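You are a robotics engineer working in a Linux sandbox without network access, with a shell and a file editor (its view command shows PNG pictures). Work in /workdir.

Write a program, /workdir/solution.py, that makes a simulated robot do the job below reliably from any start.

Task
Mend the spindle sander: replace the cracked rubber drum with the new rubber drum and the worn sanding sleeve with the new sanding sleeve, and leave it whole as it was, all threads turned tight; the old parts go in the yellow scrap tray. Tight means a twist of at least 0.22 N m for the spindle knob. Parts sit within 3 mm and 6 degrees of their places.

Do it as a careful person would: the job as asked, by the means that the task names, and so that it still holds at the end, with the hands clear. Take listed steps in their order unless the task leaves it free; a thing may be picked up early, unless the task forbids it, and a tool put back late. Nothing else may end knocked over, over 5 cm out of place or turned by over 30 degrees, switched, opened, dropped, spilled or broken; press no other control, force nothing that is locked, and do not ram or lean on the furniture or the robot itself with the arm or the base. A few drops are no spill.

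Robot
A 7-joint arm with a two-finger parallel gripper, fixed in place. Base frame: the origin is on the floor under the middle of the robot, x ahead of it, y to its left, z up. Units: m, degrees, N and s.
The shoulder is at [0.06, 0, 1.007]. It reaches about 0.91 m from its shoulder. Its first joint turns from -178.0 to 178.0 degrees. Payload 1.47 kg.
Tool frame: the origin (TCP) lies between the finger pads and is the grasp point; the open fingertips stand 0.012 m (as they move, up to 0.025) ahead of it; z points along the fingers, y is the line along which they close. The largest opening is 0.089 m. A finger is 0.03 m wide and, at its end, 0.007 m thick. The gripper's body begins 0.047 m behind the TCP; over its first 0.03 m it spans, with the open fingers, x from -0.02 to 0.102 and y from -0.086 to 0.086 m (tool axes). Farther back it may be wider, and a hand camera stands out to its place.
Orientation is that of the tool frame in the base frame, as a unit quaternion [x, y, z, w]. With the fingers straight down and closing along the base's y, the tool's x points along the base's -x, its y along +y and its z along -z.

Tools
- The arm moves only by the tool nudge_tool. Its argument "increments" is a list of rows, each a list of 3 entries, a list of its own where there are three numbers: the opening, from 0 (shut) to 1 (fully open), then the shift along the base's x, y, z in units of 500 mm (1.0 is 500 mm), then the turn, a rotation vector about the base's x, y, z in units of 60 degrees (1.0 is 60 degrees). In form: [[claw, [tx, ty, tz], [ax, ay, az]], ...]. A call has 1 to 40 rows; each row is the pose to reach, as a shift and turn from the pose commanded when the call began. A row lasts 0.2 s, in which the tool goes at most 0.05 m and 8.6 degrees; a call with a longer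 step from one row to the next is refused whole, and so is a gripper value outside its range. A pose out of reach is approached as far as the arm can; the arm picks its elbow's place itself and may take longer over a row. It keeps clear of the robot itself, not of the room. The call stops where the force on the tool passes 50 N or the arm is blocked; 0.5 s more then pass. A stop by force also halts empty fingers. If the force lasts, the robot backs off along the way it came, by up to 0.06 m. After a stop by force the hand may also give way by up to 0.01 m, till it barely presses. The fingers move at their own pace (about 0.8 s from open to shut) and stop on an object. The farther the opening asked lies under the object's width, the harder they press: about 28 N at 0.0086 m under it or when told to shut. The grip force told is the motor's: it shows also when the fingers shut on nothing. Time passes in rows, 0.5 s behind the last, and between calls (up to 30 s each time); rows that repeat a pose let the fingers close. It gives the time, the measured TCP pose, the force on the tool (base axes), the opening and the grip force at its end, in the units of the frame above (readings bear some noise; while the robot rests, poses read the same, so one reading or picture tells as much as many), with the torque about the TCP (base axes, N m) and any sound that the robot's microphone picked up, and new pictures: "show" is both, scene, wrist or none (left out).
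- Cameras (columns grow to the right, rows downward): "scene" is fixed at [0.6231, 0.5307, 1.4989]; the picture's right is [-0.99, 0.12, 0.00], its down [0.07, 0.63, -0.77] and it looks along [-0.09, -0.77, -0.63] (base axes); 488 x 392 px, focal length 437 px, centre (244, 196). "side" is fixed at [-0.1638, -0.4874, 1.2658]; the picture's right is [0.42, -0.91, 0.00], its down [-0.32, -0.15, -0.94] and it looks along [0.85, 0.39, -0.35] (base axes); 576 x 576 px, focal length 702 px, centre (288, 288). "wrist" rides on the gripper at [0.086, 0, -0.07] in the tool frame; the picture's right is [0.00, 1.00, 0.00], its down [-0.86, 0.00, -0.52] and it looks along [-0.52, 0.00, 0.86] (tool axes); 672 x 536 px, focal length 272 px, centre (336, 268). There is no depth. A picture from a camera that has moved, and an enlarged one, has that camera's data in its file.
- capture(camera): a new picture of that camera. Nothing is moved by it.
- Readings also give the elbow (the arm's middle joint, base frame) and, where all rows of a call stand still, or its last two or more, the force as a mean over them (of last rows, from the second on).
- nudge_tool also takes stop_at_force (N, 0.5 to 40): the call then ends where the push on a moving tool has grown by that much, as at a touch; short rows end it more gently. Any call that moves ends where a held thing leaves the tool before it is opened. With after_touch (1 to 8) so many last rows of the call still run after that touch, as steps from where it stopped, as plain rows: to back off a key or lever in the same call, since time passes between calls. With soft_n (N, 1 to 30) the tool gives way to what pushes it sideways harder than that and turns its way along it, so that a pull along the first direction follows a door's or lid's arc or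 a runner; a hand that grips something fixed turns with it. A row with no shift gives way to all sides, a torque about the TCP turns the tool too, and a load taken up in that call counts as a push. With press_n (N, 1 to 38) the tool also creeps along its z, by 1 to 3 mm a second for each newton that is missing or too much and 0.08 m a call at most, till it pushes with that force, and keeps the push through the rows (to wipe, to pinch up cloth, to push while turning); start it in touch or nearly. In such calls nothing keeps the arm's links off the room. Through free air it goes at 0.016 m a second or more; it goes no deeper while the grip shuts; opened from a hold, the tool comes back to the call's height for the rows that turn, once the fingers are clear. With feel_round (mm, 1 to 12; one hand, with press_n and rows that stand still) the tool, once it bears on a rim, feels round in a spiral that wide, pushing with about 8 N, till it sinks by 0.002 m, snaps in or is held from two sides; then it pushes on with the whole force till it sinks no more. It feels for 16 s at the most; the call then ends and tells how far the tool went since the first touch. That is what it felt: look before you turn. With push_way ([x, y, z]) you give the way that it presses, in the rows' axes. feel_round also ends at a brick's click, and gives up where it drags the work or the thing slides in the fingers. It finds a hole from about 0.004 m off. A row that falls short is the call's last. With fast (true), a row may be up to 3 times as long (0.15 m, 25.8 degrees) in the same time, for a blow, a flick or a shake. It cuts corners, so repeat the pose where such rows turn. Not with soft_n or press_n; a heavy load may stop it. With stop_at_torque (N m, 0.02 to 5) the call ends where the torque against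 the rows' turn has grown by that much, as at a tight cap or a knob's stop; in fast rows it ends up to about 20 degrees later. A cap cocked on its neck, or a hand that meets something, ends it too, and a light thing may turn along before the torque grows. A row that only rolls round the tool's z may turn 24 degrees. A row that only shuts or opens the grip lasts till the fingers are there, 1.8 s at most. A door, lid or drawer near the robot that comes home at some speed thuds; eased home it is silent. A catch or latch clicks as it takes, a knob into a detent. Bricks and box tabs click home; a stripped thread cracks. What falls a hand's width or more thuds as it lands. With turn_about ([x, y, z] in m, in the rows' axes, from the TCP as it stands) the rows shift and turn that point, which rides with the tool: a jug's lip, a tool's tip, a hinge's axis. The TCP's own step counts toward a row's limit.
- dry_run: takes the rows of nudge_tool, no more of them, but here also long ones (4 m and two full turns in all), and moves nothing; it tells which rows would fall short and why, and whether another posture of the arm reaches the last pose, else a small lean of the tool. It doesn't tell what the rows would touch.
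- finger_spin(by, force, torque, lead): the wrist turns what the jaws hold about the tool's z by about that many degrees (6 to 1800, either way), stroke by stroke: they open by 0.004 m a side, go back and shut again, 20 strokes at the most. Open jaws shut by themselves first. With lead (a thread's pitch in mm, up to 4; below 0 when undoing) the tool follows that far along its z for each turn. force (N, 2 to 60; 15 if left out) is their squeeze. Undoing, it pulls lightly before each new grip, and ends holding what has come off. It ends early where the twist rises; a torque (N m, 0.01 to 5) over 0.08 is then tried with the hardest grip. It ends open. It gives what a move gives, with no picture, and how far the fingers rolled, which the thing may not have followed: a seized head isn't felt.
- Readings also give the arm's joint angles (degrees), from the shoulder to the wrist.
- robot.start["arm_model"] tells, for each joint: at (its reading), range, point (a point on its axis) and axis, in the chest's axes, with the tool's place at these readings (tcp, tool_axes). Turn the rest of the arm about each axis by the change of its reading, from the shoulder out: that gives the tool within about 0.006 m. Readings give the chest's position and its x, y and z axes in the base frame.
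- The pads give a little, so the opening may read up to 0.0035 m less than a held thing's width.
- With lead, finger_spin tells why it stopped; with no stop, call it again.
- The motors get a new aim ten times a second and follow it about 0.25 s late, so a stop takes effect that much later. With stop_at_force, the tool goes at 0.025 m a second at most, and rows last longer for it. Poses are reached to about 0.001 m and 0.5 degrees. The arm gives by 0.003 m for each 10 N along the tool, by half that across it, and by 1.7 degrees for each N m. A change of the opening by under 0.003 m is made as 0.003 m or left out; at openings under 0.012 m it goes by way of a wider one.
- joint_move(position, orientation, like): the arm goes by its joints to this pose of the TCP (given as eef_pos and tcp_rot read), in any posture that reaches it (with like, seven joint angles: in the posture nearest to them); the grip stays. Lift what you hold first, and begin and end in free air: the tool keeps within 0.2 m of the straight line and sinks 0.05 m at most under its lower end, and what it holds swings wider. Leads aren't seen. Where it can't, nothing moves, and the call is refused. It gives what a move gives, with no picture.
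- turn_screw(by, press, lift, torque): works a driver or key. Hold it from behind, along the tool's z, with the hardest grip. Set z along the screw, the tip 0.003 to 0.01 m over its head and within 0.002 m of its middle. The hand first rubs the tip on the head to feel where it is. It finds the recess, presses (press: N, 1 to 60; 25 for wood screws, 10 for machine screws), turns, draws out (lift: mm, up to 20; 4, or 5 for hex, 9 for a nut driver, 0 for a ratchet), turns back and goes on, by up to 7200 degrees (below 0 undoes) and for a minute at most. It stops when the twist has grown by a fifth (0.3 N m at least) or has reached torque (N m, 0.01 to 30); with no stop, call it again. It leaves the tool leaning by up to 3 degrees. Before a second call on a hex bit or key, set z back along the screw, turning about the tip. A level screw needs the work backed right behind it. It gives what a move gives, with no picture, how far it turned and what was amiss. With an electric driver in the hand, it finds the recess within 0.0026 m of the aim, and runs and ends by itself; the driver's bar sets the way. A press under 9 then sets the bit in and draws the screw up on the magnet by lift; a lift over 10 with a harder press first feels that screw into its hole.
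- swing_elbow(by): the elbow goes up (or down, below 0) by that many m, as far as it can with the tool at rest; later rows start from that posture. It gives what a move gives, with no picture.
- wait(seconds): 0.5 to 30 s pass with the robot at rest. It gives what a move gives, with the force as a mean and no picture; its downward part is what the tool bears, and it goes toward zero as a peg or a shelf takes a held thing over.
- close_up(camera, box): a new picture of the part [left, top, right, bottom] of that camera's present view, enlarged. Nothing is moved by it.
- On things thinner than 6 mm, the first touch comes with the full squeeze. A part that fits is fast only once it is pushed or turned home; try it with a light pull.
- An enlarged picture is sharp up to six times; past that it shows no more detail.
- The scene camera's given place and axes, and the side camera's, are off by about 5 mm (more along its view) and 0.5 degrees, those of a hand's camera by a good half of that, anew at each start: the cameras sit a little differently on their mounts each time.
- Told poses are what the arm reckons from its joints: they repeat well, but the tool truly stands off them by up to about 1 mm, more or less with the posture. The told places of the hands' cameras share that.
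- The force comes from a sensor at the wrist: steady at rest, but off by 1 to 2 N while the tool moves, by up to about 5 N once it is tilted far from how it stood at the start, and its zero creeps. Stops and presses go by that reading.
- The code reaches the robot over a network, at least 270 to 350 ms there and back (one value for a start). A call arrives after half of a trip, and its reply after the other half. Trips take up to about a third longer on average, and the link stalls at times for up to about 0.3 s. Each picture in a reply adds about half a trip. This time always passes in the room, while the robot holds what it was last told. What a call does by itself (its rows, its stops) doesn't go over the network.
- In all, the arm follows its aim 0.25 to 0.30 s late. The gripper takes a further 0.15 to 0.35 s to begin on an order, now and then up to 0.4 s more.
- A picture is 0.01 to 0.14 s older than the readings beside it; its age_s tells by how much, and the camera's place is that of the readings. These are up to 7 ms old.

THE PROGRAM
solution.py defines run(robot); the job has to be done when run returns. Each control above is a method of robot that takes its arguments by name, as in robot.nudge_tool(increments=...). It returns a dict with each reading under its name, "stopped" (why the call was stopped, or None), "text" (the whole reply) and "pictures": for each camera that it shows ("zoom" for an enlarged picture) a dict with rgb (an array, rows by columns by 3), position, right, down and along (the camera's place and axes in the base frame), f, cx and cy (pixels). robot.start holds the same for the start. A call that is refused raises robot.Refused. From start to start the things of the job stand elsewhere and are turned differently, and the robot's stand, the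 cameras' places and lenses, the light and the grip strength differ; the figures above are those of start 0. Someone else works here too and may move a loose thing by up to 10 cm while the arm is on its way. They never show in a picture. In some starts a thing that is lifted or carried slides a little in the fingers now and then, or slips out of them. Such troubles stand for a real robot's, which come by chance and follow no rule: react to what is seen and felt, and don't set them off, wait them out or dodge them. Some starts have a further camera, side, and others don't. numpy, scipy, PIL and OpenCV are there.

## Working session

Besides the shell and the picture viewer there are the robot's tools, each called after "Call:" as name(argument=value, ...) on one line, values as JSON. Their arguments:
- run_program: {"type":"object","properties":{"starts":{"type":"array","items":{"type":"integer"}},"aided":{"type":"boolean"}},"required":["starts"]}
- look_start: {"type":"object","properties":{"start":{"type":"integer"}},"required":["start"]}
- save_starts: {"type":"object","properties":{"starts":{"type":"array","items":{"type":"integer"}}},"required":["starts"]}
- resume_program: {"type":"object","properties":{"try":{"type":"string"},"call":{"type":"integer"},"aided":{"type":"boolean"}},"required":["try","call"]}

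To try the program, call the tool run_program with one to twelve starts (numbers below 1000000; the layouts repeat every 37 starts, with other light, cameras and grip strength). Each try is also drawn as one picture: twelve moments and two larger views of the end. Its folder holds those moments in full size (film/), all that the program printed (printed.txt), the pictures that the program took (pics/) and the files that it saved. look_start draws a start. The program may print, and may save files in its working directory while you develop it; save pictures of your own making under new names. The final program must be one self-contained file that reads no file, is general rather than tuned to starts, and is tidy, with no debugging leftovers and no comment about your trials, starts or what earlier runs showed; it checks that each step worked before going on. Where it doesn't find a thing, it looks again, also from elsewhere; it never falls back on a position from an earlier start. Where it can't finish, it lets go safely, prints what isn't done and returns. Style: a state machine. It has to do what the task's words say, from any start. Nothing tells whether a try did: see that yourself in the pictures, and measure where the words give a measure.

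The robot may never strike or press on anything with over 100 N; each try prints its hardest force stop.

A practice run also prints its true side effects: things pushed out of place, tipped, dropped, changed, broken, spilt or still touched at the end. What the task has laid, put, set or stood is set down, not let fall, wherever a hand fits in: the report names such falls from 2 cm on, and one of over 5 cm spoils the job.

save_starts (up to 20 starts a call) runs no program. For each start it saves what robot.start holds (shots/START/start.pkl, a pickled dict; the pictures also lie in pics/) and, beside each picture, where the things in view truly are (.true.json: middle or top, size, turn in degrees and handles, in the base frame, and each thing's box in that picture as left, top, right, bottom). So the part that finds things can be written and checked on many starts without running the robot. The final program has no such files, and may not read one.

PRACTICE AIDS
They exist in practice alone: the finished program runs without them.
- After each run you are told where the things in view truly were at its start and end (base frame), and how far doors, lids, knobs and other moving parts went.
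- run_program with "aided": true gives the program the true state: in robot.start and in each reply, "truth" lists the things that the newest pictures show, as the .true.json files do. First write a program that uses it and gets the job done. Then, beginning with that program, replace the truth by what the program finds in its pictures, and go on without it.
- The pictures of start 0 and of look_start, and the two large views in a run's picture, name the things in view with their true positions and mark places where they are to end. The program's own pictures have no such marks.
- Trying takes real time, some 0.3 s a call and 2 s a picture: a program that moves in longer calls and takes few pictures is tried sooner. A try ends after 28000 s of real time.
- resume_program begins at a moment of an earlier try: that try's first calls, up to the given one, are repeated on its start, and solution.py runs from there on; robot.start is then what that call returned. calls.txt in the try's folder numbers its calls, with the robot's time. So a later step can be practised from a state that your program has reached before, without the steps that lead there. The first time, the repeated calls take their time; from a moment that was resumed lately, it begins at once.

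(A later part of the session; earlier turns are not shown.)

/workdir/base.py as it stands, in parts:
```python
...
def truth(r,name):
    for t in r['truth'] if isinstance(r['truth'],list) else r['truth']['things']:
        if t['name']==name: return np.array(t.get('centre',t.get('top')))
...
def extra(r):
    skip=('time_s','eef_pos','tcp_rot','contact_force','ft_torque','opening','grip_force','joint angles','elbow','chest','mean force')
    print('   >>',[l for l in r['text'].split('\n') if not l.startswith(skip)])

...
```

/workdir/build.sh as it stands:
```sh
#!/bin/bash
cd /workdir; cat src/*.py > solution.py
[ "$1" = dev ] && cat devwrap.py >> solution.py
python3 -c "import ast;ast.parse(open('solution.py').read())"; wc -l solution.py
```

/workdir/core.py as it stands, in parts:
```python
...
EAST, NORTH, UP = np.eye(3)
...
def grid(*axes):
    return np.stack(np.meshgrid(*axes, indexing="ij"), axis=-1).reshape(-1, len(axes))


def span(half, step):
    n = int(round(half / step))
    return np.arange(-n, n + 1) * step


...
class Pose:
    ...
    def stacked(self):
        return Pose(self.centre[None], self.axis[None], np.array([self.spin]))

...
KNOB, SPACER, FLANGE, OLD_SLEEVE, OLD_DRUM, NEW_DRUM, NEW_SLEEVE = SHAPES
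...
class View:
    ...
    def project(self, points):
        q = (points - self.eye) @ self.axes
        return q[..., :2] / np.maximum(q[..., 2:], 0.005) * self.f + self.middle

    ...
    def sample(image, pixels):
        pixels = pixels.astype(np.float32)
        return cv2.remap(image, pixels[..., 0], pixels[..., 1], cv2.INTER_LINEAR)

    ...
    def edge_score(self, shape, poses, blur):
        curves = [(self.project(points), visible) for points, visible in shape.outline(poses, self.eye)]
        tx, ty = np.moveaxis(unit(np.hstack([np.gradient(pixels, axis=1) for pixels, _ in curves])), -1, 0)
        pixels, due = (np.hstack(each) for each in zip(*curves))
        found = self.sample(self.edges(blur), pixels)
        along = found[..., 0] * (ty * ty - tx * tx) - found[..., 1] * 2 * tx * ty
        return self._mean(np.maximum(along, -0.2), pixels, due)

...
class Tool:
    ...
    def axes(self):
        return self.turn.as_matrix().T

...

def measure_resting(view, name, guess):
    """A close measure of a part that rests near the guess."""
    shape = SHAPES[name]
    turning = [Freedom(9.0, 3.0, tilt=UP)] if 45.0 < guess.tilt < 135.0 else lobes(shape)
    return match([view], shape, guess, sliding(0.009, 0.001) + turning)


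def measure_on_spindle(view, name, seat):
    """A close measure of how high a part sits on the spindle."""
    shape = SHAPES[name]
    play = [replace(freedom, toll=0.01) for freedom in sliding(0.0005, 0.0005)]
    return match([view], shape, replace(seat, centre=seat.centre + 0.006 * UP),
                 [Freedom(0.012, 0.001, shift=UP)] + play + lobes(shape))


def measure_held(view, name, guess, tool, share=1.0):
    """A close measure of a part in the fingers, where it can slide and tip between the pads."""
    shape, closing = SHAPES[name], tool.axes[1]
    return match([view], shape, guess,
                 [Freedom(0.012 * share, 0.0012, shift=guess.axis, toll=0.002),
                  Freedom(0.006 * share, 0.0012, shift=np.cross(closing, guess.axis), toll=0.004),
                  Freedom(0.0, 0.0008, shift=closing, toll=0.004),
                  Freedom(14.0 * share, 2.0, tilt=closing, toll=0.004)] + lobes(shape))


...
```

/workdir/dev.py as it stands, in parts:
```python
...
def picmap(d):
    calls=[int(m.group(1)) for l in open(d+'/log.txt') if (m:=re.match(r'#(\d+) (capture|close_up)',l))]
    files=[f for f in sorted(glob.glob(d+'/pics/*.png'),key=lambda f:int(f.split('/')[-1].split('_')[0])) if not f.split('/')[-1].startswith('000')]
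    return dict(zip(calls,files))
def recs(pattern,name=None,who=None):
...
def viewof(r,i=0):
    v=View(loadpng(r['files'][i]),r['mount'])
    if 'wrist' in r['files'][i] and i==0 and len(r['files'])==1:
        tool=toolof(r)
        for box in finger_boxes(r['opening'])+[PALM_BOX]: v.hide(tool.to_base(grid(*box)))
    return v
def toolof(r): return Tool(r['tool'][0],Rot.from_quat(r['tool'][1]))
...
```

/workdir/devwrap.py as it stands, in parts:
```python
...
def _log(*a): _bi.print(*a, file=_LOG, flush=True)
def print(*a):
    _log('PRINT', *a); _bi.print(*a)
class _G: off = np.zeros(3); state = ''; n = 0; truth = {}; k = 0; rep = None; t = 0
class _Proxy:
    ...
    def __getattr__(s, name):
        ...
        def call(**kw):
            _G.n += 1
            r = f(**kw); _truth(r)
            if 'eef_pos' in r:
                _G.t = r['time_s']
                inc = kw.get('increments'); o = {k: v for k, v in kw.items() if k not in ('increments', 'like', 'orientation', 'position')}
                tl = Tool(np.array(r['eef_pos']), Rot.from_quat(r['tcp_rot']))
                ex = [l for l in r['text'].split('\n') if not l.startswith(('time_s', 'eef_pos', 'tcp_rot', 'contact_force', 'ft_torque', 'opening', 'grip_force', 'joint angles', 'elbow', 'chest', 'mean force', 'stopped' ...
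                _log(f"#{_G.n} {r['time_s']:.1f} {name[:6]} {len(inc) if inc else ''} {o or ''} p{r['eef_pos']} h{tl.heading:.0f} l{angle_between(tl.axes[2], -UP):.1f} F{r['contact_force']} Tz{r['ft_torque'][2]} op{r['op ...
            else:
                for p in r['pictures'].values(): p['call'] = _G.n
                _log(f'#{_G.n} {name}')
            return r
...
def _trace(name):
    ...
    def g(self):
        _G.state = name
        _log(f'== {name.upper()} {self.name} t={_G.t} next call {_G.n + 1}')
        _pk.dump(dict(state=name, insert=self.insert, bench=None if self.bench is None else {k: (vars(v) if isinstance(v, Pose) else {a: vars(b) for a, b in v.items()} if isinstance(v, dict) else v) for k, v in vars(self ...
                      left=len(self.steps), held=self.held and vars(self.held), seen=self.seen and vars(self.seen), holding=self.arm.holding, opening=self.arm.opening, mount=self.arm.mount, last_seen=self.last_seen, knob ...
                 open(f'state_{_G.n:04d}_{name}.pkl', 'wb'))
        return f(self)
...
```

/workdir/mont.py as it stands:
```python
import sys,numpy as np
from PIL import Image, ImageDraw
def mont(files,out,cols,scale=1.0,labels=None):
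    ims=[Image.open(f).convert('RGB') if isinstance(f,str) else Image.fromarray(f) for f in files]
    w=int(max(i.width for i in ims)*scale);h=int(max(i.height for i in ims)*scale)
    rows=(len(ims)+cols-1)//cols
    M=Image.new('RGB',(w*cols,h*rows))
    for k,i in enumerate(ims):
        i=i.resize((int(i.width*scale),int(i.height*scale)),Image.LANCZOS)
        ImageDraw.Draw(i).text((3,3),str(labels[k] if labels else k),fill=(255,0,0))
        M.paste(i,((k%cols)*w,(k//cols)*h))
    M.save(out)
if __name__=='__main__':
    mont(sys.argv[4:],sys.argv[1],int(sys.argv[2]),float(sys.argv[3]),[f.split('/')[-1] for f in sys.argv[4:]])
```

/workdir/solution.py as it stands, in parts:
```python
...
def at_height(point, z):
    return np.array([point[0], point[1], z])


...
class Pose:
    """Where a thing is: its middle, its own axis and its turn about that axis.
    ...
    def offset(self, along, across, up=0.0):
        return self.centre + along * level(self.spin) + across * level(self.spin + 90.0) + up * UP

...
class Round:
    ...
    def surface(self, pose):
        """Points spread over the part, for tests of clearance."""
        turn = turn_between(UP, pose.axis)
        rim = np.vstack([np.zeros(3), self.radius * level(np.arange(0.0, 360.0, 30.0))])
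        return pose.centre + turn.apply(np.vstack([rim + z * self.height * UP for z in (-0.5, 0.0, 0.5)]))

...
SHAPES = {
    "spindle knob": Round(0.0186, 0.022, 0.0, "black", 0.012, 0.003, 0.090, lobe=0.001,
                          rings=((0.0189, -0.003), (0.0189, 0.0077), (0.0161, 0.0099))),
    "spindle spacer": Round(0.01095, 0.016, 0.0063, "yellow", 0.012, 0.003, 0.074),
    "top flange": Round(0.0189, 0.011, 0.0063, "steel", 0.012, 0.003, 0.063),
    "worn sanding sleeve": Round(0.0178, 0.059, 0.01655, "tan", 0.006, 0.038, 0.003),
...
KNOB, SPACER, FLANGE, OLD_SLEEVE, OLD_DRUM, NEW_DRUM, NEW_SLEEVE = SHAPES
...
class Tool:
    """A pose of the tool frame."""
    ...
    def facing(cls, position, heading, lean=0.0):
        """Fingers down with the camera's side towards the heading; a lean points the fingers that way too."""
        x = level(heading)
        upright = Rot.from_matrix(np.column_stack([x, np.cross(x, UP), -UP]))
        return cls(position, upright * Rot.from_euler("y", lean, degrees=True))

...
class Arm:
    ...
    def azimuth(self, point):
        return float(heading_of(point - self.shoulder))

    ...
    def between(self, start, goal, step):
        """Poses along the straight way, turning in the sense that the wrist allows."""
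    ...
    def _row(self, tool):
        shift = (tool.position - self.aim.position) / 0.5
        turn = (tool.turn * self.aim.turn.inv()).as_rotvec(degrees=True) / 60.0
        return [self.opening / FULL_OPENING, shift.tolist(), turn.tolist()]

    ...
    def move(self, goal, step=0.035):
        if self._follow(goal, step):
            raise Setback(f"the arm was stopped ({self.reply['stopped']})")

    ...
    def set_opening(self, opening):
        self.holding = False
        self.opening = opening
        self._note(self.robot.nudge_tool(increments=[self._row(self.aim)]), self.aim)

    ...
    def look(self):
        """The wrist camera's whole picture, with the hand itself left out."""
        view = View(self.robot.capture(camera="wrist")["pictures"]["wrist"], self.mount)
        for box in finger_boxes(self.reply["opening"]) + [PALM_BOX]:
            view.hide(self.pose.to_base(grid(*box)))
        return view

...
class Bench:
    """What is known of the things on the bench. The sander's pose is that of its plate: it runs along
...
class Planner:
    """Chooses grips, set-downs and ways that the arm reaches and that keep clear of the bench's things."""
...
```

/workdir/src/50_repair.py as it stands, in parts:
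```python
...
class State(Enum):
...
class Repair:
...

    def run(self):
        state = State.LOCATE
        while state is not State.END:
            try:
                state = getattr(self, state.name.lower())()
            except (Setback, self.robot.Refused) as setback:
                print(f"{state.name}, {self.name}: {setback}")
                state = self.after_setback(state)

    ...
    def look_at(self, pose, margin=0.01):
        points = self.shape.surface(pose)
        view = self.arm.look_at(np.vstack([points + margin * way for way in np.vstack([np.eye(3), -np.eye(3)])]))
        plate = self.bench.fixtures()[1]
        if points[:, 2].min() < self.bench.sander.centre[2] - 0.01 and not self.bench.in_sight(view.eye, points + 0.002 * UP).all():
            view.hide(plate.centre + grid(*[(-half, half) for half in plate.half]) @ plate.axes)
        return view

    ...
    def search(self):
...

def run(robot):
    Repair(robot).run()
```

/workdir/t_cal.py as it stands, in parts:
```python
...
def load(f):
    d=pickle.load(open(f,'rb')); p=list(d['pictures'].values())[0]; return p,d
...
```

```bash
cd /workdir && python3 - <<'EOF'
from dev import *
pm=picmap('runs/016_start1')
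mont([pm[68],pm[71]],'v/a.png',2,1.2)
EOF
grep "find_part" runs/016_start1/log.txt | sed -n '13,24p' | cut -c1-170
```

```text
   M44 v[71] find_part new rubber drum s0.62 c1.00 at[ 0.2753 -0.3606  0.7701] d[-0.1 -0.1  0. ] tilt0.0 dt0.0 spin0 err[-0.7 -0.6  0.1] truetilt 0 0.1s
   M45 v[71] find_part new rubber drum s0.09 c0.63 at[ 0.3869 -0.4308  0.8541] d[111.5 -70.3   0. ] tilt0.0 dt0.0 spin0 err[110.9 -70.8  84.1] truetilt 0 0.0s
   M46 v[71] find_part spindle spacer s0.26 c0.96 at[ 0.4872 -0.2599  0.7482] d[ 86.  148.4   0. ] tilt0.0 dt0.0 spin0 err[ 73.2 163.1 -85.8] truetilt 90 0.1s
   M47 v[71] find_part spindle spacer s0.53 c1.00 at[ 0.4907 -0.1973  0.7512] d[ 89.5 211.    0. ] tilt90.0 dt25.8 spin0 err[ 76.7 225.7 -82.8] truetilt 90 0.3s
   M48 v[71] find_part spindle spacer s0.22 c0.67 at[ 0.4108 -0.4214  0.8322] d[  9.6 -13.1   0. ] tilt0.0 dt0.0 spin0 err[-3.2  1.6 -1.8] truetilt 90 0.1s
   M49 v[71] find_part spindle spacer s0.34 c0.60 at[ 0.4133 -0.4237  0.8352] d[ 12.1 -15.4   0. ] tilt90.0 dt72.5 spin0 err[-0.7 -0.7  1.2] truetilt 90 0.3s
   M57 v[87] find_part spindle spacer s0.18 c1.00 at[ 0.6312 -0.2144  0.7482] d[130.8 -42.3   0. ] tilt0.0 dt0.0 spin0 err[217.2 208.6 -85.8] truetilt 90 0.1s
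   M58 v[87] find_part spindle spacer s0.65 c1.00 at[ 0.4795 -0.1819  0.7512] d[-20.8  -9.8   0. ] tilt90.0 dt22.5 spin0 err[ 65.5 241.1 -82.8] truetilt 90 1.0s
   M62 v[97] find_part spindle spacer s0.24 c1.00 at[ 0.4745 -0.2434  0.7482] d[ -5.  -61.5   0. ] tilt0.0 dt0.0 spin0 err[ 60.5 179.6 -85.8] truetilt 90 0.1s
   M63 v[97] find_part spindle spacer s0.50 c1.00 at[ 0.5822 -0.3083  0.7512] d[ 102.7 -126.3    0. ] tilt90.0 dt66.3 spin0 err[168.2 114.7 -82.8] truetilt 90 0.9s
   M65 v[103] find_part spindle spacer s0.27 c1.00 at[ 0.5933 -0.2892  0.7482] d[11.1 19.1  0. ] tilt0.0 dt0.0 spin0 err[179.3 133.8 -85.8] truetilt 90 0.1s
   M66 v[103] find_part spindle spacer s0.51 c1.00 at[ 0.6157 -0.2422  0.7512] d[33.5 66.1  0. ] tilt90.0 dt24.9 spin0 err[201.7 180.8 -82.8] truetilt 90 1.0s
```

View /workdir/v/a.png

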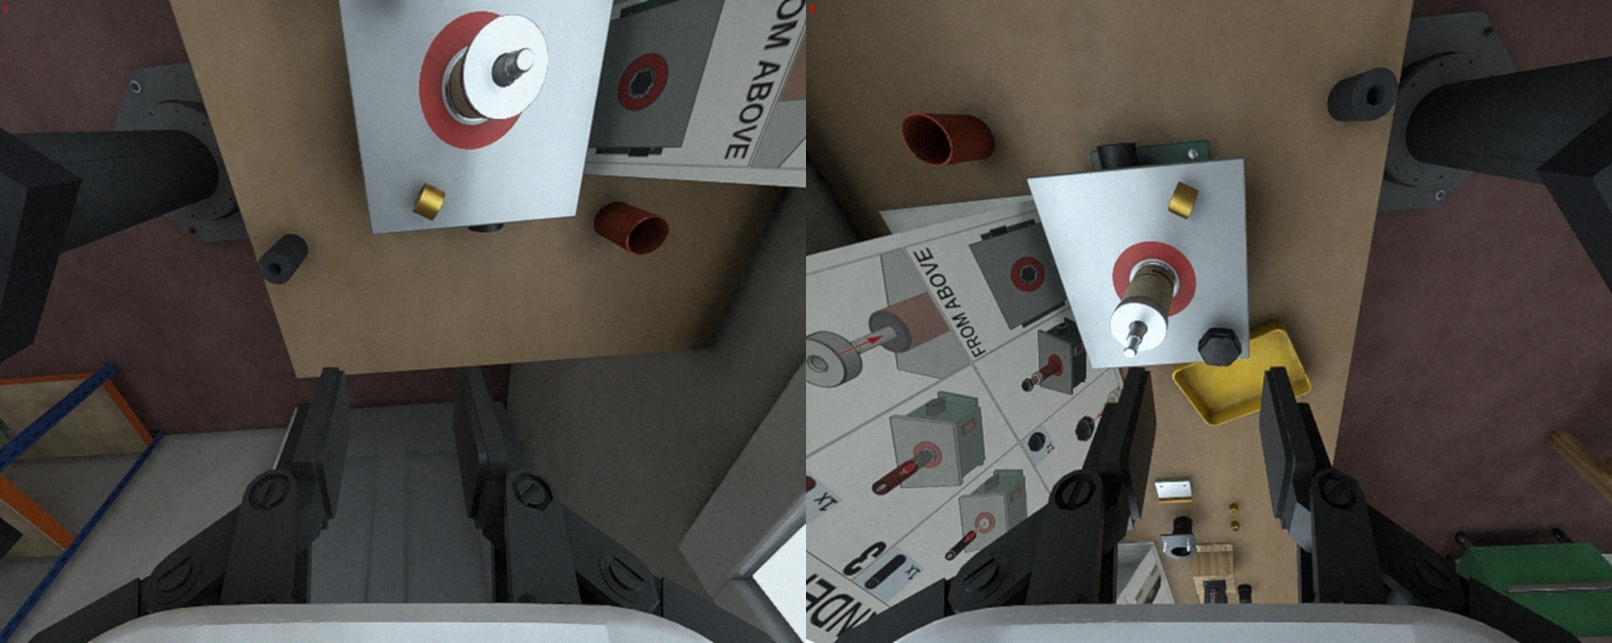

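```bash
cd /workdir && python3 - <<'EOF'
import pickle,numpy as np
d=pickle.load(open('shots/0/start.pkl','rb'))
print(d.keys()); m=d['arm_model']
for k,v in m.items(): print(k,v)
EOF
grep -h "dry_run" -r runs/0*/calls.txt | head -3; ls old old/src1 2>/dev/null
```

```text
dict_keys(['stopped', 'text', 'time_s', 'eef_pos', 'tcp_rot', 'contact_force', 'ft_torque', 'opening', 'grip_force', 'joint angles', 'elbow', 'chest position', 'chest axes', 'pictures', 'arm_model'])
at [80.89, -42.12, -40.93, 112.49, -26.56, 100.65, -137.13]
range [[-175.0, 175.0], [-116.0, 118.0], [-175.0, 175.0], [-3.0, 181.0], [-175.0, 175.0], [-95.0, 178.0], [-175.0, 175.0]]
point [[0.06, 0.0, 0.0], [0.06, 0.0, 0.0], [0.0289, -0.194, 0.2173], [0.0675, -0.1704, 0.2439], [0.3284, 0.0245, 0.3753], [0.3284, 0.0245, 0.3753], [0.3841, 0.0762, 0.2782]]
axis [[0.0, 0.0, 1.0], [-0.9874, 0.1583, 0.0], [-0.1062, -0.6623, 0.7417], [-0.6691, 0.5994, 0.4394], [0.7203, 0.6687, 0.1845], [-0.6804, 0.7329, -0.0001], [-0.0002, -0.0003, -1.0]]
slides [False, False, False, False, False, False, False]
tcp [0.384, 0.0761, 0.1284]
tool_axes [[-1.0, 0.0, 0.0002], [0.0, 1.0, -0.0003], [-0.0002, -0.0003, -1.0]]
old:
src1

old/src1:
00_head.py
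10_vision.py
```

```bash
cd /workdir && sed -n '36,50p' runs/016_start2/calls.txt | cut -c1-150; ls runs/016_start2/state* | head -8; grep -n "== \|#4[0-9] " runs/016_start2/log.txt | sed -n '3,14p' | cut -c1-120
```

```text
36 58.8 s nudge_tool
37 61.3 s nudge_tool
38 62.4 s nudge_tool
39 128.2 s finger_spin
40 193.5 s finger_spin
41 255.9 s finger_spin
42 257.0 s nudge_tool
43 257.4 s close_up
44 259.3 s nudge_tool
45 259.7 s close_up
46 263.8 s nudge_tool
47 265.4 s nudge_tool
48 265.7 s capture
49 266.7 s close_up
50 268.8 s nudge_tool
runs/016_start2/state_0000_locate.pkl
runs/016_start2/state_0000_survey.pkl
runs/016_start2/state_0029_unscrew.pkl
runs/016_start2/state_0043_lift.pkl
runs/016_start2/state_0045_place.pkl
runs/016_start2/state_0055_verify.pkl
runs/016_start2/state_0058_pick.pkl
runs/016_start2/state_0068_lift.pkl
61:== UNSCREW spindle knob t=40.0 next call 30
72:#40 193.5 finger  {'by': -1080.0, 'force': 30.0, 'torque': 1.0, 'lead': -1.25} p[0.5904, -0.2937, 0.9481] h131 l0.1 F
73:#41 255.9 finger  {'by': -1080.0, 'force': 30.0, 'torque': 1.0, 'lead': -1.25} p[0.5906, -0.2935, 0.9561] h131 l0.8 F
74:#42 257.0 nudge_ 1  p[0.5905, -0.2935, 0.9559] h131 l0.8 F[0.1, -0.6, -0.9] Tz-0.02 op0.0367 g28.5 j[-39, 27, 14, 83,
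75:#43 close_up
77:== LIFT spindle knob t=257.0 next call 44
78:#44 259.3 nudge_ 3 {'stop_at_force': 30.0} p[0.5905, -0.2938, 0.9688] h131 l0.8 F[-0.1, -0.4, -1.1] Tz-0.01 op0.0367 
79:#45 close_up
82:== PLACE spindle knob t=259.3 next call 46
83:#46 263.8 nudge_ 11  p[0.5087, -0.3031, 0.9683] h56 l0.3 F[-0.1, -0.3, -0.8] Tz0.0 op0.0367 g27.7 j[-36, 14, 3, 100, 
84:#47 265.4 nudge_ 3  p[0.5091, -0.303, 0.8655] h56 l0.1 F[-0.3, -0.4, -0.3] Tz0.0 op0.0367 g28.6 j[-36, 20, 2, 108, -1
85:#48 capture
```

```bash
cd /workdir && cat > mkresume.py <<'EOF'
# mkresume.py RUN_DIR CALL [extra.py] : dev build that continues from a state snapshot
import sys,glob,pickle,base64,subprocess,re,zlib,numpy as np
d,call=sys.argv[1],int(sys.argv[2])
subprocess.run(['./build.sh','dev'])
fs=sorted((int(re.search(r'state_(\d+)',f).group(1)),__import__('os').path.getmtime(f),f) for f in glob.glob(d+'/state_*.pkl'))
f=[x for x in fs if x[0]<=call][-1][2]; print(f)
st=pickle.load(open(f,'rb'))
import json
sp=pickle.load(open(f"shots/{int(d.split('start')[-1])%37}/start.pkl",'rb'))
w=json.load(open(d+'/pics/000_wrist.json')); 
st['wrist']={k:w[k] for k in ('position','right','down','along','f','cx','cy')}
st['start']={k:sp[k] for k in ('arm_model','chest position')}
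st['call']=call
blob=base64.b64encode(zlib.compress(pickle.dumps(st))).decode()
open('solution.py','a').write(f'\n_RESUME = {blob!r}\n'+(open(sys.argv[3]).read() if len(sys.argv)>3 else ''))
EOF
python3 - <<'EOF'
p='/workdir/devwrap.py'; s=open(p).read()
s=s[:s.index('def run(robot):')]
s=s.replace("last_seen=self.last_seen, knob_free=self.knob_free),","last_seen=self.last_seen, knob_free=self.knob_free, off=_G.off,\n                      start_pose=(self.arm.start_pose.position, self.arm.start_pose.turn.as_quat())),")
s+='''_RESUME = None
def _restore(robot):
    import base64, zlib
    st = _pk.loads(zlib.decompress(base64.b64decode(_RESUME))); pr = _Proxy(robot)
    w = dict(st['wrist'], rgb=np.zeros((536, 672, 3), np.uint8))
    pr.start = {**robot.start, **st['start'], 'pictures': {'wrist': w}}
    if 'eef_pos' not in pr.start: pr.start.update({k: v for k, v in robot.wait(seconds=0.5).items() if k != 'pictures'})
    rep = Repair(pr); arm = rep.arm
    if 'start_pose' in st: arm.start_pose = Tool(st['start_pose'][0], Rot.from_quat(st['start_pose'][1]))
    else:
        v = arm.start_view; R = v.told_axes @ np.column_stack([[0, 1, 0], [-0.857, 0, -0.515], [-0.515, 0, 0.857]]).T
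        arm.start_pose = Tool(v.told_eye - R @ np.array([0.086, 0, -0.07]), Rot.from_matrix(R))
    b = st['bench']; rep.insert = st['insert']; rep.bench = Bench(Pose(**b['sander']))
    rep.bench.leaflet = b['leaflet'] and Pose(**b['leaflet']); rep.bench.tray = b['tray'] and Pose(**b['tray'])
    rep.bench.parts = {k: Pose(**v) for k, v in b['parts'].items()}
    rep.planner = Planner(arm, rep.bench); rep.steps = rep.steps[len(rep.steps) - st['left']:]
    rep.held = st['held'] and Pose(**st['held']); rep.seen = st.get('seen') and Pose(**st['seen'])
    arm.holding, arm.opening, arm.mount = st['holding'], st['opening'], st['mount']
    rep.last_seen, rep.knob_free = st['last_seen'], st['knob_free']; _G.off = st.get('off', np.zeros(3)); _G.n = st['call']
    return rep, State[st['state'].upper()]
def _main(rep, state):
    rep.run(state)
def run(robot):
    t = _tm.process_time()
    try:
        _G.rep, state = _restore(robot) if _RESUME else (Repair(_Proxy(robot)), State.LOCATE)
        _main(_G.rep, state)
    except Exception:
        print(_tb.format_exc()[-1500:])
    _log('END', _G.t, 'cpu', _tm.process_time() - t); _pk.dump(_REC, open('rec.pkl', 'wb'))
'''
s=s.replace("'stopped', 'truth'))","'stopped', 'truth', 'joints allow'))")
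s=s.replace("""                for p in r['pictures'].values(): p['call'] = _G.n
                _log(f'#{_G.n} {name}')""","""                for p in r['pictures'].values(): p['call'] = _G.n
                _log(f'#{_G.n} {name}', r['text'][:600] if name == 'dry_run' else '')""")
open(p,'w').write(s)
p='/workdir/src/50_repair.py'; s=open(p).read()
s=s.replace('''    def run(self):
        state = State.LOCATE
''','''    def run(self, state=State.LOCATE):
''')
open(p,'w').write(s)
EOF
cat > x_knob.py <<'EOF'
def _main(rep, state):
    arm, b = rep.arm, rep.bench
    P = b.sander.offset(-0.03, -0.16); az = arm.azimuth(P)
    arm.move(Tool.facing(at_height(P, 0.95), 45))
    def dry(goal):
        rows = [arm._row(t) for t in arm.between(arm.aim, goal, 0.035)]
        r = rep.robot.dry_run(increments=rows)
        return r
    for lean in (60, -35):
        for rel in (-135, -90, -45, 0, 45, 90, 135):
            r = dry(Tool.facing(at_height(P, 0.78), az + rel, lean))
            _bi.print(lean, rel, {k: v for k, v in r.items() if k not in ('pictures',)} if rel in (-135, 0) and lean == 60 else r['text'][:120])
    arm.move(Tool.facing(at_height(P, 0.86), 45, LEAN))
    arm.move(Tool.facing(at_height(P, Z), 45, LEAN))
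    arm.set_opening(0.06)
    arm.move(Tool.facing(at_height(P, 0.95), 45, LEAN)); arm.move(Tool.facing(at_height(P, 0.95), 45, 0))
    arm.look(); t = _G.truth[KNOB]; _bi.print(t)
    c = np.array(t['centre']) + _G.off
    for h, z in ((45, 0.86), (45, 0.83), (0, 0.86), (-45, 0.94), (-135, 0.86)):
        arm.move(Tool.facing(at_height(c, 0.95), h)); arm.move(Tool.facing(at_height(c, z), h))
        v = arm.look_at(SHAPES[KNOB].surface(Pose(c))); arm.move(Tool.facing(at_height(c, 0.95), h))
LEAN, Z = 62, 0.775
EOF
python3 mkresume.py runs/016_start2 46 x_knob.py
```

```text
1568 solution.py
runs/016_start2/state_0045_place.pkl
```

Call:
resume_program(try="016_start2", call=46, aided=true)

```text
start 2: the program ran to its end; ended at 311 s after 41 calls; force stops 0; side effects: none; picture: runs/017_start2/film.png
truly, at the start (base frame, m): new rubber drum middle [0.504, -0.427, 0.77], turned -27.0 degrees; new sanding sleeve middle [0.359, -0.291, 0.77], turned -82.0 degrees; top flange middle [0.59, -0.294, 0.892], turned -135.0 degrees; spindle spacer middle [0.59, -0.294, 0.906], turned -135.0 degrees; spindle knob middle [0.59, -0.294, 0.925], turned -135.0 degrees; worn sanding sleeve middle [0.59, -0.294, 0.857], turned -135.0 degrees; yellow scrap tray top [0.722, -0.118, 0.744], turned -126.0 degrees
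truly, at the end (base frame, m): new rubber drum middle [0.504, -0.427, 0.77], turned -27.0 degrees; new sanding sleeve middle [0.359, -0.291, 0.77], turned -82.0 degrees; top flange middle [0.59, -0.294, 0.892], turned -135.0 degrees; spindle spacer middle [0.59, -0.294, 0.906], turned -135.0 degrees; spindle knob middle [0.528, -0.131, 0.751], turned -164.0 degrees; worn sanding sleeve middle [0.59, -0.294, 0.857], turned -135.0 degrees; yellow scrap tray top [0.722, -0.118, 0.744], turned -126.0 degrees; scrap tray middle [0.722, -0.118, 0.755], turned -126.0 degrees; sander leaflet middle [0.745, -0.416, 0.873], turned -135.0 degrees
e': 'worn sanding sleeve', 'centre': [0.59, -0.294, 0.857], 'size': [0.036, 0.036, 0.059], 'yaw': -135.0, 'tilt': 0, 'foot_top_z': [0.827, 0.886]}, {'name': 'yellow scrap tray', 'top': [0.722, -0.118, 0.744], 'size': [0.104, 0.144], 'yaw': -126.0}, {'name': 'scrap tray', 'centre': [0.722, -0.118, 0.755], 'size': [0.11, 0.15, 0.03], 'yaw': -126.0, 'tilt': 0, 'foot_top_z': [0.74, 0.77]}, {'name': 'sander leaflet', 'centre': [0.745, -0.416, 0.873], 'size': [0.42, 0.193, 0.265], 'yaw': -135.0, 'tilt': 0, 'foot_top_z': [0.74, 1.005]}]}
60 -90 every row is in reach
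60 -45 every row is in reach
60 0 {'stopped': None, 'text': 'every row is in reach', 'every row is in reach': '', 'truth': [{'name': 'new rubber drum', 'centre': [0.504, -0.427, 0.77], 'size': [0.032, 0.032, 0.06], 'yaw': -27.0, 'tilt': 0, 'foot_top_z': [0.74, 0.8]}, {'name': 'new sanding sleeve', 'centre': [0.359, -0.291, 0.77], 'size': [0.036, 0.036, 0.059], 'yaw': -82.0, 'tilt': 0, 'foot_top_z': [0.74, 0.799]}, {'name': 'top flange', 'centre': [0.59, -0.294, 0.892], 'size': [0.036, 0.038, 0.011], 'yaw': -135.0, 'tilt': 0, 'foot_top_z': [0.887, 0.898]}, {'name': 'spindle spacer', 'centre': [0.59, -0.294, 0.906], 'size': [0.021, 0.022, 0.016], 'yaw': -135.0, 'tilt': 0, 'foot_top_z': [0.898, 0.914]}, {'name': 'spindle knob', 'centre': [0.499, -0.159, 0.931], 'size': [0.038, 0.038, 0.022], 'yaw': -151.0, 'tilt': 1, 'foot_top_z': [0.92, 0.943]}, {'name': 'worn sanding sleeve', 'centre': [0.59, -0.294, 0.857], 'size': [0.036, 0.036, 0.059], 'yaw': -135.0, 'tilt': 0, 'foot_top_z': [0.827, 0.886]}, {'name': 'yellow scrap tray', 'top': [0.722, -0.118, 0.744], 'size': [0.104, 0.144], 'yaw': -126.0}, {'name': 'scrap tray', 'centre': [0.722, -0.118, 0.755], 'size': [0.11, 0.15, 0.03], 'yaw': -126.0, 'tilt': 0, 'foot_top_z': [0.74, 0.77]}, {'name': 'sander leaflet', 'centre': [0.745, -0.416, 0.873], 'size': [0.42, 0.193, 0.265], 'yaw': -135.0, 'tilt': 0, 'foot_top_z': [0.74, 1.005]}]}
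60 45 every row is in reach
60 90 every row is in reach
60 135 every row is in reach
-35 -135 would fall short: row 29, 30, 31, 32 (row 29: joint 7 at its end (1 is at the shoulder); short by 0.0 m and 19.0 degrees
-35 -90 every row is in reach
-35 -45 every row is in reach
-35 0 every row is in reach
-35 45 every row is in reach
-35 90 every row is in reach
-35 135 every row is in reach
{'name': 'spindle knob', 'centre': [0.528, -0.131, 0.751], 'size': [0.038, 0.038, 0.022], 'yaw': -164.0, 'tilt': 0, 'foot_top_z': [0.74, 0.762]}
```

```bash
cd /workdir && cat > x_knob.py <<'EOF'
def _main(rep, state):
    arm, b = rep.arm, rep.bench
    P = b.sander.offset(-0.04, -0.165); az = arm.azimuth(P)
    arm.move(Tool.facing(at_height(P, 0.95), -45))
    arm.move(Tool.facing(at_height(P, 0.90), -45, LEAN))
    arm.move(Tool.facing(at_height(P, Z), -45, LEAN))
    arm.set_opening(0.06)
    arm.move(Tool.facing(at_height(P, 0.95), -45, LEAN)); arm.move(Tool.facing(at_height(P, 0.95), -45, 0))
    arm.look(); t = _G.truth[KNOB]; _bi.print(t)
    c = np.array(t['centre']) + _G.off
    for h, z in ((45, 0.86), (45, 0.81), (90, 0.83), (-45, 0.94), (-135, 0.86)):
        arm.move(Tool.facing(at_height(c, 0.95), h)); arm.move(Tool.facing(at_height(c, z), h))
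        v = arm.look_at(SHAPES[KNOB].surface(Pose(c))); arm.move(Tool.facing(at_height(c, 0.95), h))
LEAN, Z = 108, 0.80
EOF
python3 mkresume.py runs/016_start2 46 x_knob.py
```

```text
1568 solution.py
runs/016_start2/state_0045_place.pkl
```

Call:
resume_program(try="016_start2", call=46, aided=true)

```text
start 2: the program ran to its end; ended at 315 s after 27 calls; force stops 0; side effects: none; picture: runs/018_start2/film.png
truly, at the start (base frame, m): new rubber drum middle [0.504, -0.427, 0.77], turned -27.0 degrees; new sanding sleeve middle [0.359, -0.291, 0.77], turned -82.0 degrees; top flange middle [0.59, -0.294, 0.892], turned -135.0 degrees; spindle spacer middle [0.59, -0.294, 0.906], turned -135.0 degrees; spindle knob middle [0.59, -0.294, 0.925], turned -135.0 degrees; worn sanding sleeve middle [0.59, -0.294, 0.857], turned -135.0 degrees; yellow scrap tray top [0.722, -0.118, 0.744], turned -126.0 degrees
truly, at the end (base frame, m): new rubber drum middle [0.504, -0.427, 0.77], turned -27.0 degrees; new sanding sleeve middle [0.359, -0.291, 0.77], turned -82.0 degrees; top flange middle [0.59, -0.294, 0.892], turned -135.0 degrees; spindle spacer middle [0.59, -0.294, 0.906], turned -135.0 degrees; spindle knob middle [0.498, -0.139, 0.751], turned -6.0 degrees; worn sanding sleeve middle [0.59, -0.294, 0.857], turned -135.0 degrees; yellow scrap tray top [0.722, -0.118, 0.744], turned -126.0 degrees; scrap tray middle [0.722, -0.118, 0.755], turned -126.0 degrees; sander leaflet middle [0.745, -0.416, 0.873], turned -135.0 degrees
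{'name': 'spindle knob', 'centre': [0.498, -0.139, 0.751], 'size': [0.038, 0.038, 0.022], 'yaw': -6.0, 'tilt': 180, 'foot_top_z': [0.74, 0.762]}
```

```bash
cd /workdir && python3 mont.py v/a.png 3 0.7 $(ls runs/018_start2/pics/*zoom.png | tail -5) $(ls runs/018_start2/pics/*wrist.png | tail -1); grep "^#" runs/018_start2/log.txt | head -8 | cut -c1-200
```

```text
#47 267.6 nudge_ 14  p[0.502, -0.1495, 0.9493] h-45 l0.4 F[-0.1, -0.3, -0.3] Tz-0.02 op0.0367 g28.1 j[-22, 0, 4, 120, 0, 60, 26]  
#48 271.6 nudge_ 15  p[0.5021, -0.1495, 0.9001] h-45 l107.9 F[0.0, 0.4, -0.8] Tz-0.02 op0.0367 g28.2 j[-31, 34, 32, 154, -143, 122, 167]  
#49 273.2 nudge_ 3  p[0.5017, -0.1489, 0.7994] h-45 l107.9 F[0.3, 0.6, -0.4] Tz-0.08 op0.0367 g27.7 j[-25, 57, 24, 142, -148, 133, 172]  
#50 275.0 nudge_ 1  p[0.5015, -0.149, 0.7996] h-45 l107.9 F[0.1, 0.6, -0.1] Tz-0.07 op0.0597 g0.0 j[-25, 57, 24, 142, -148, 133, 172]  
#51 277.0 nudge_ 5  p[0.501, -0.1496, 0.95] h-45 l108.0 F[-0.2, 0.5, -0.6] Tz-0.04 op0.0597 g0.1 j[-35, 20, 38, 158, -139, 112, 166]  
#52 281.0 nudge_ 15  p[0.5017, -0.1492, 0.9491] h-45 l0.3 F[-0.2, -0.2, -0.3] Tz-0.02 op0.0597 g0.0 j[-23, 0, 4, 120, 0, 60, 26]  
#53 capture 
#54 285.0 nudge_ 13  p[0.498, -0.1386, 0.9508] h45 l0.4 F[0.2, -0.2, -0.1] Tz-0.01 op0.0597 g0.1 j[-21, -1, 4, 121, 0, 60, -63]  
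```

View /workdir/v/a.png

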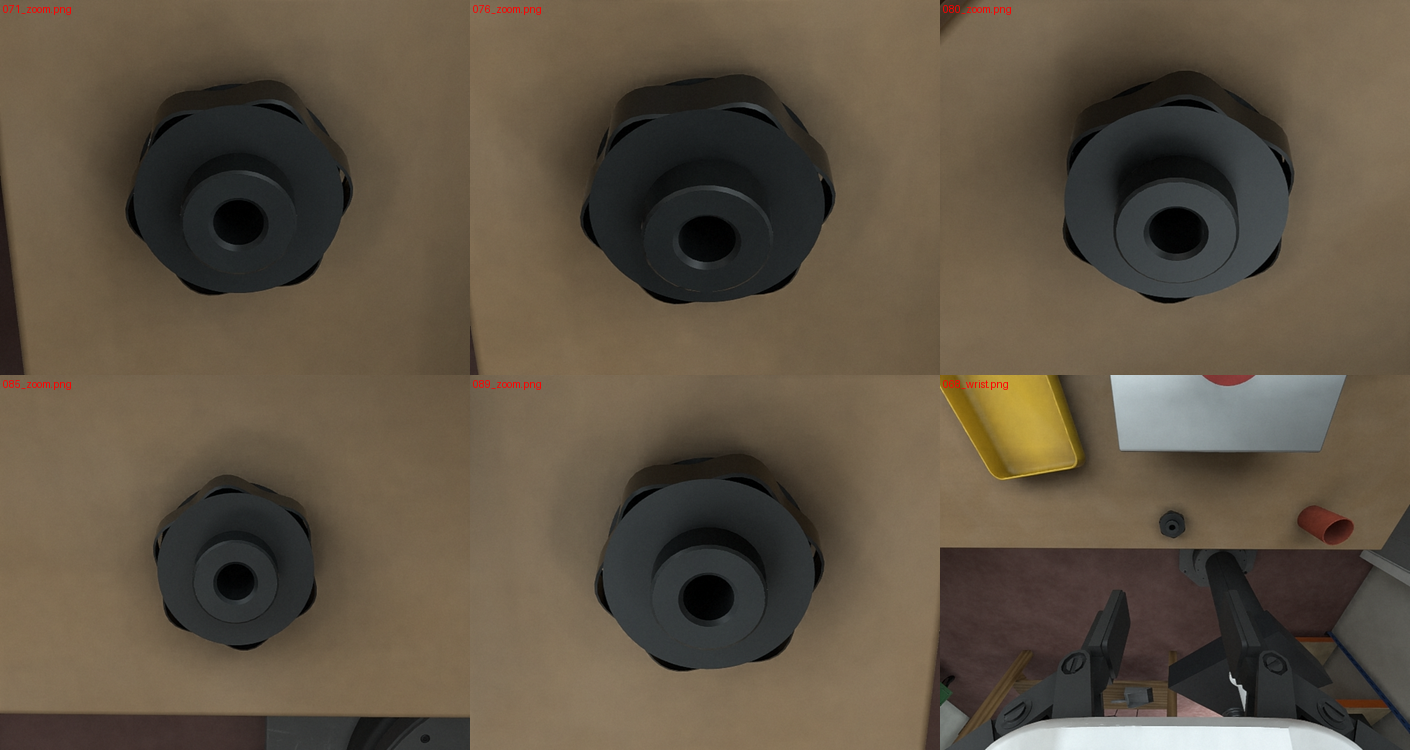

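```bash
cd /workdir && cat > t_slides.py <<'EOF'
import glob,re,sys,numpy as np
for d in sorted(glob.glob(sys.argv[1])):
    last=None
    for l in open(d+'/log.txt'):
        if l.startswith('== PICK'): last=None
        m=re.search(r'measure_held (.*?) s0.*truetilt (\d+) TRUEHELD\[(.*?)\] held\[(.*?)\] meas\[(.*?)\]',l)
        if m:
            t=np.array(m.group(3).split(),float); me=np.array(m.group(5).split(),float)
            if last is not None and (np.linalg.norm(t-last[0])>2.2 or abs(int(m.group(2))-last[1])>2): print(d[5:],l.split()[0],m.group(1),'true',(t-last[0]).round(1),'tilt',last[1],m.group(2),'meas',(me-last[2]).round(1))
            last=(t,int(m.group(2)),me)
EOF
python3 t_slides.py 'runs/016_*'; grep -h "finger" runs/016_start{2,3,4,5}/log.txt | grep "900" | sed 's/j\[[^]]*\]//' | cut -c1-330
cat > t_sq.py <<'EOF'
from dev import *
class Sq:
    def __init__(s,shape,tool,sx,sy): s.s=shape; s.t=tool; s.sx=sx; s.sy=sy
    def outline(s,poses,eye):
        out=[]
        for p,v in s.s.outline(poses,eye):
            q=p-poses.centre[:,None]; y=s.t.axes[1]; x=np.cross(y,UP)
            out.append((p+(s.sy-1)*(q@y)[...,None]*y+(s.sx-1)*(q@x)[...,None]*x,v))
        return out
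    def patches(s,poses,eye): return s.s.patches(poses,eye)
for name in (NEW_DRUM,NEW_SLEEVE,OLD_SLEEVE,OLD_DRUM):
    seen=set()
    for r in recs('runs/016_start[2-6]',name,('measure_held',)):
        if r['dir'] in seen: continue
        seen.add(r['dir']); v=viewof(r); tool=toolof(r); g=Pose(**r['guess']); res=[]
        G=grid(span(0.0015,0.00015),span(0.0015,0.00015),[-0.0005,0,0.0005])+g.centre
        P=Pose(G,np.tile(UP,(len(G),1)),np.zeros(len(G)))
        for sx,sy in grid([1,1.02,1.04],np.arange(0.92,1.011,0.015)):
            res.append((v.edge_score(Sq(SHAPES[name],tool,sx,sy),P,1).max(),sx,sy))
        b=max(res); print(name,r['dir'][-6:],r['opening'],np.round(b,3),'round',round([x for x in res if x[1]==1 and abs(x[2]-0.995)<0.002][0][0],2))
for name in (NEW_DRUM,OLD_DRUM,KNOB):
    L=[]
    for r in recs('runs/01[56]_*',name,('measure_resting','measure_on_spindle')):
        if r['score']<0.35: continue
        v=viewof(r); p=Pose(**r['pose']); pts=SHAPES[name].patches(p.stacked(),v.eye)[0][0]
        l=v.sample(v.rgb.mean(2).astype(np.float32),v.project(pts))[0]; L.append(int(np.median(l)))
    print(name,sorted(L))
EOF
python3 t_sq.py
```

```text
016_start10 M127 spindle knob true [-1.4  0.5 -1.7] tilt 1 1 meas [-0.3  1.  -1.5]
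016_start5 M85 new rubber drum true [ 1.7 -0.6 -1.3] tilt 1 1 meas [ 2.1 -0.3 -1.2]
016_start6 M56 worn sanding sleeve true [ 0.8 -1.9  1.2] tilt 0 0 meas [ 0.4 -1.3  1.2]
016_start7 M91 new rubber drum true [0.3 0.2 3. ] tilt 1 1 meas [-4.4 -0.6  6.1]
016_start8 M33 spindle knob true [ 0.2  0.3 -2.6] tilt 2 1 meas [-1.6 -0.1 -2.6]
016_start9 M94 new sanding sleeve true [ 2.   1.  -0.2] tilt 0 0 meas [ 0.1  0.4 -0.1]
#277 713.7 finger  {'by': 900.0, 'force': 20.0, 'torque': 0.5, 'lead': 1.25} p[0.5903, -0.294, 0.942] h-119 l0.8 F[-0.2, -0.4, 0.1] Tz-0.02 op0.0558 g0.0   ['fingers rolled: 900.0', 'strokes: 6']
#278 779.6 finger  {'by': 900.0, 'force': 20.0, 'torque': 0.5, 'lead': 1.25} p[0.5907, -0.2941, 0.9384] h-119 l1.5 F[-0.6, -0.2, -0.2] Tz-0.03 op0.0566 g0.0   ['fingers rolled: 900.0', 'strokes: 6']
#279 817.9 finger  {'by': 900.0, 'force': 20.0, 'torque': 0.5, 'lead': 1.25} p[0.5904, -0.2938, 0.9366] h-114 l1.3 F[-0.3, -0.2, -0.7] Tz-0.04 op0.0558 g0.2  STOP the twist at the wrist rose to the torque asked for ['fingers rolled: 388.0', 'strokes: 4']
#287 699.1 finger  {'by': 900.0, 'force': 20.0, 'torque': 0.5, 'lead': 1.25} p[0.4488, -0.2934, 0.9456] h-127 l0.9 F[-1.0, -0.1, 0.0] Tz0.0 op0.0557 g0.1   ['fingers rolled: 900.0', 'strokes: 6']
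#288 762.7 finger  {'by': 900.0, 'force': 20.0, 'torque': 0.5, 'lead': 1.25} p[0.4487, -0.294, 0.942] h-127 l0.8 F[-0.5, -0.1, 0.2] Tz0.0 op0.0563 g0.1   ['fingers rolled: 900.0', 'strokes: 6']
#289 801.9 finger  {'by': 900.0, 'force': 20.0, 'torque': 0.5, 'lead': 1.25} p[0.449, -0.2932, 0.9406] h-122 l0.7 F[-0.3, 0.0, 0.2] Tz0.0 op0.0557 g0.1  STOP the twist at the wrist rose to the torque asked for ['fingers rolled: 370.0', 'strokes: 4']
#270 686.9 finger  {'by': 900.0, 'force': 20.0, 'torque': 0.5, 'lead': 1.25} p[0.4486, -0.2936, 0.9462] h-127 l0.6 F[0.4, -0.1, 0.3] Tz0.01 op0.0568 g0.1   ['fingers rolled: 900.0', 'strokes: 6']
#271 752.7 finger  {'by': 900.0, 'force': 20.0, 'torque': 0.5, 'lead': 1.25} p[0.4486, -0.2933, 0.9443] h-127 l0.9 F[0.3, -0.6, 0.4] Tz0.02 op0.0555 g0.1   ['fingers rolled: 900.0', 'strokes: 6']
#272 791.2 finger  {'by': 900.0, 'force': 20.0, 'torque': 0.5, 'lead': 1.25} p[0.449, -0.293, 0.9423] h-123 l1.2 F[0.2, -0.4, 0.4] Tz0.01 op0.0568 g0.1  STOP the twist at the wrist rose to the torque asked for ['fingers rolled: 368.0', 'strokes: 4']
#274 673.4 finger  {'by': 900.0, 'force': 20.0, 'torque': 0.5, 'lead': 1.25} p[0.5553, -0.257, 0.9449] h-118 l0.7 F[0.3, 0.5, 0.4] Tz0.03 op0.0554 g0.1   ['fingers rolled: 900.0', 'strokes: 6']
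#275 738.6 finger  {'by': 900.0, 'force': 20.0, 'torque': 0.5, 'lead': 1.25} p[0.5551, -0.2579, 0.9417] h-114 l1.2 F[-0.1, 0.8, 0.3] Tz0.03 op0.0565 g0.1   ['fingers rolled: 900.0', 'strokes: 7']
#276 777.0 finger  {'by': 900.0, 'force': 20.0, 'torque': 0.5, 'lead': 1.25} p[0.5549, -0.2581, 0.94] h-110 l0.9 F[-0.3, 0.2, 0.1] Tz0.02 op0.0554 g0.2  STOP the twist at the wrist rose to the torque asked for ['fingers rolled: 388.0', 'strokes: 4']
new rubber drum start2 0.03 [0.595 1.    0.95 ] round 0.44
new rubber drum start3 0.0297 [0.702 1.    0.95 ] round 0.46
new rubber drum start4 0.03 [0.524 1.    0.95 ] round 0.34
new rubber drum start5 0.0295 [0.474 1.    0.935] round 0.34
new rubber drum start6 0.03 [0.598 1.    0.965] round 0.49
new sanding sleeve start2 0.0347 [0.489 1.    0.98 ] round 0.47
new sanding sleeve start3 0.0343 [0.537 1.    0.98 ] round 0.51
new sanding sleeve start4 0.0348 [0.511 1.    0.98 ] round 0.48
new sanding sleeve start5 0.0349 [0.532 1.    0.98 ] round 0.5
new sanding sleeve start6 0.0347 [0.569 1.    0.98 ] round 0.55
worn sanding sleeve start2 0.0347 [0.474 1.    0.98 ] round 0.46
worn sanding sleeve start3 0.0348 [0.491 1.    0.98 ] round 0.48
worn sanding sleeve start4 0.0348 [0.413 1.    0.98 ] round 0.38
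worn sanding sleeve start5 0.0349 [0.458 1.    0.98 ] round 0.44
worn sanding sleeve start6 0.0347 [0.458 1.    0.965] round 0.44
cracked rubber drum start2 0.0304 [0.528 1.    0.995] round 0.53
cracked rubber drum start3 0.0312 [0.563 1.    0.995] round 0.56
cracked rubber drum start4 0.0312 [0.464 1.    0.995] round 0.46
cracked rubber drum start5 0.031 [0.53  1.    0.995] round 0.53
cracked rubber drum start6 0.0312 [0.548 1.    0.995] round 0.55
new rubber drum [12, 15, 16, 17, 18, 18, 18, 18, 18, 18, 19, 19, 20, 20, 20, 20, 21, 21, 21, 21, 21, 22, 24, 27, 27]
cracked rubber drum [33, 34, 40, 40, 41, 43, 43, 49, 51, 51, 52, 54, 54, 55, 55, 57, 67]
spindle knob [19, 21, 23, 24, 25, 25, 25, 26, 26, 26, 28, 28, 29, 30, 30, 30, 31, 31, 32, 32, 32, 32, 32, 32, 33, 33, 34, 34, 34, 35, 35, 35, 36, 36, 36, 44, 45, 45, 48, 53, 53]
```

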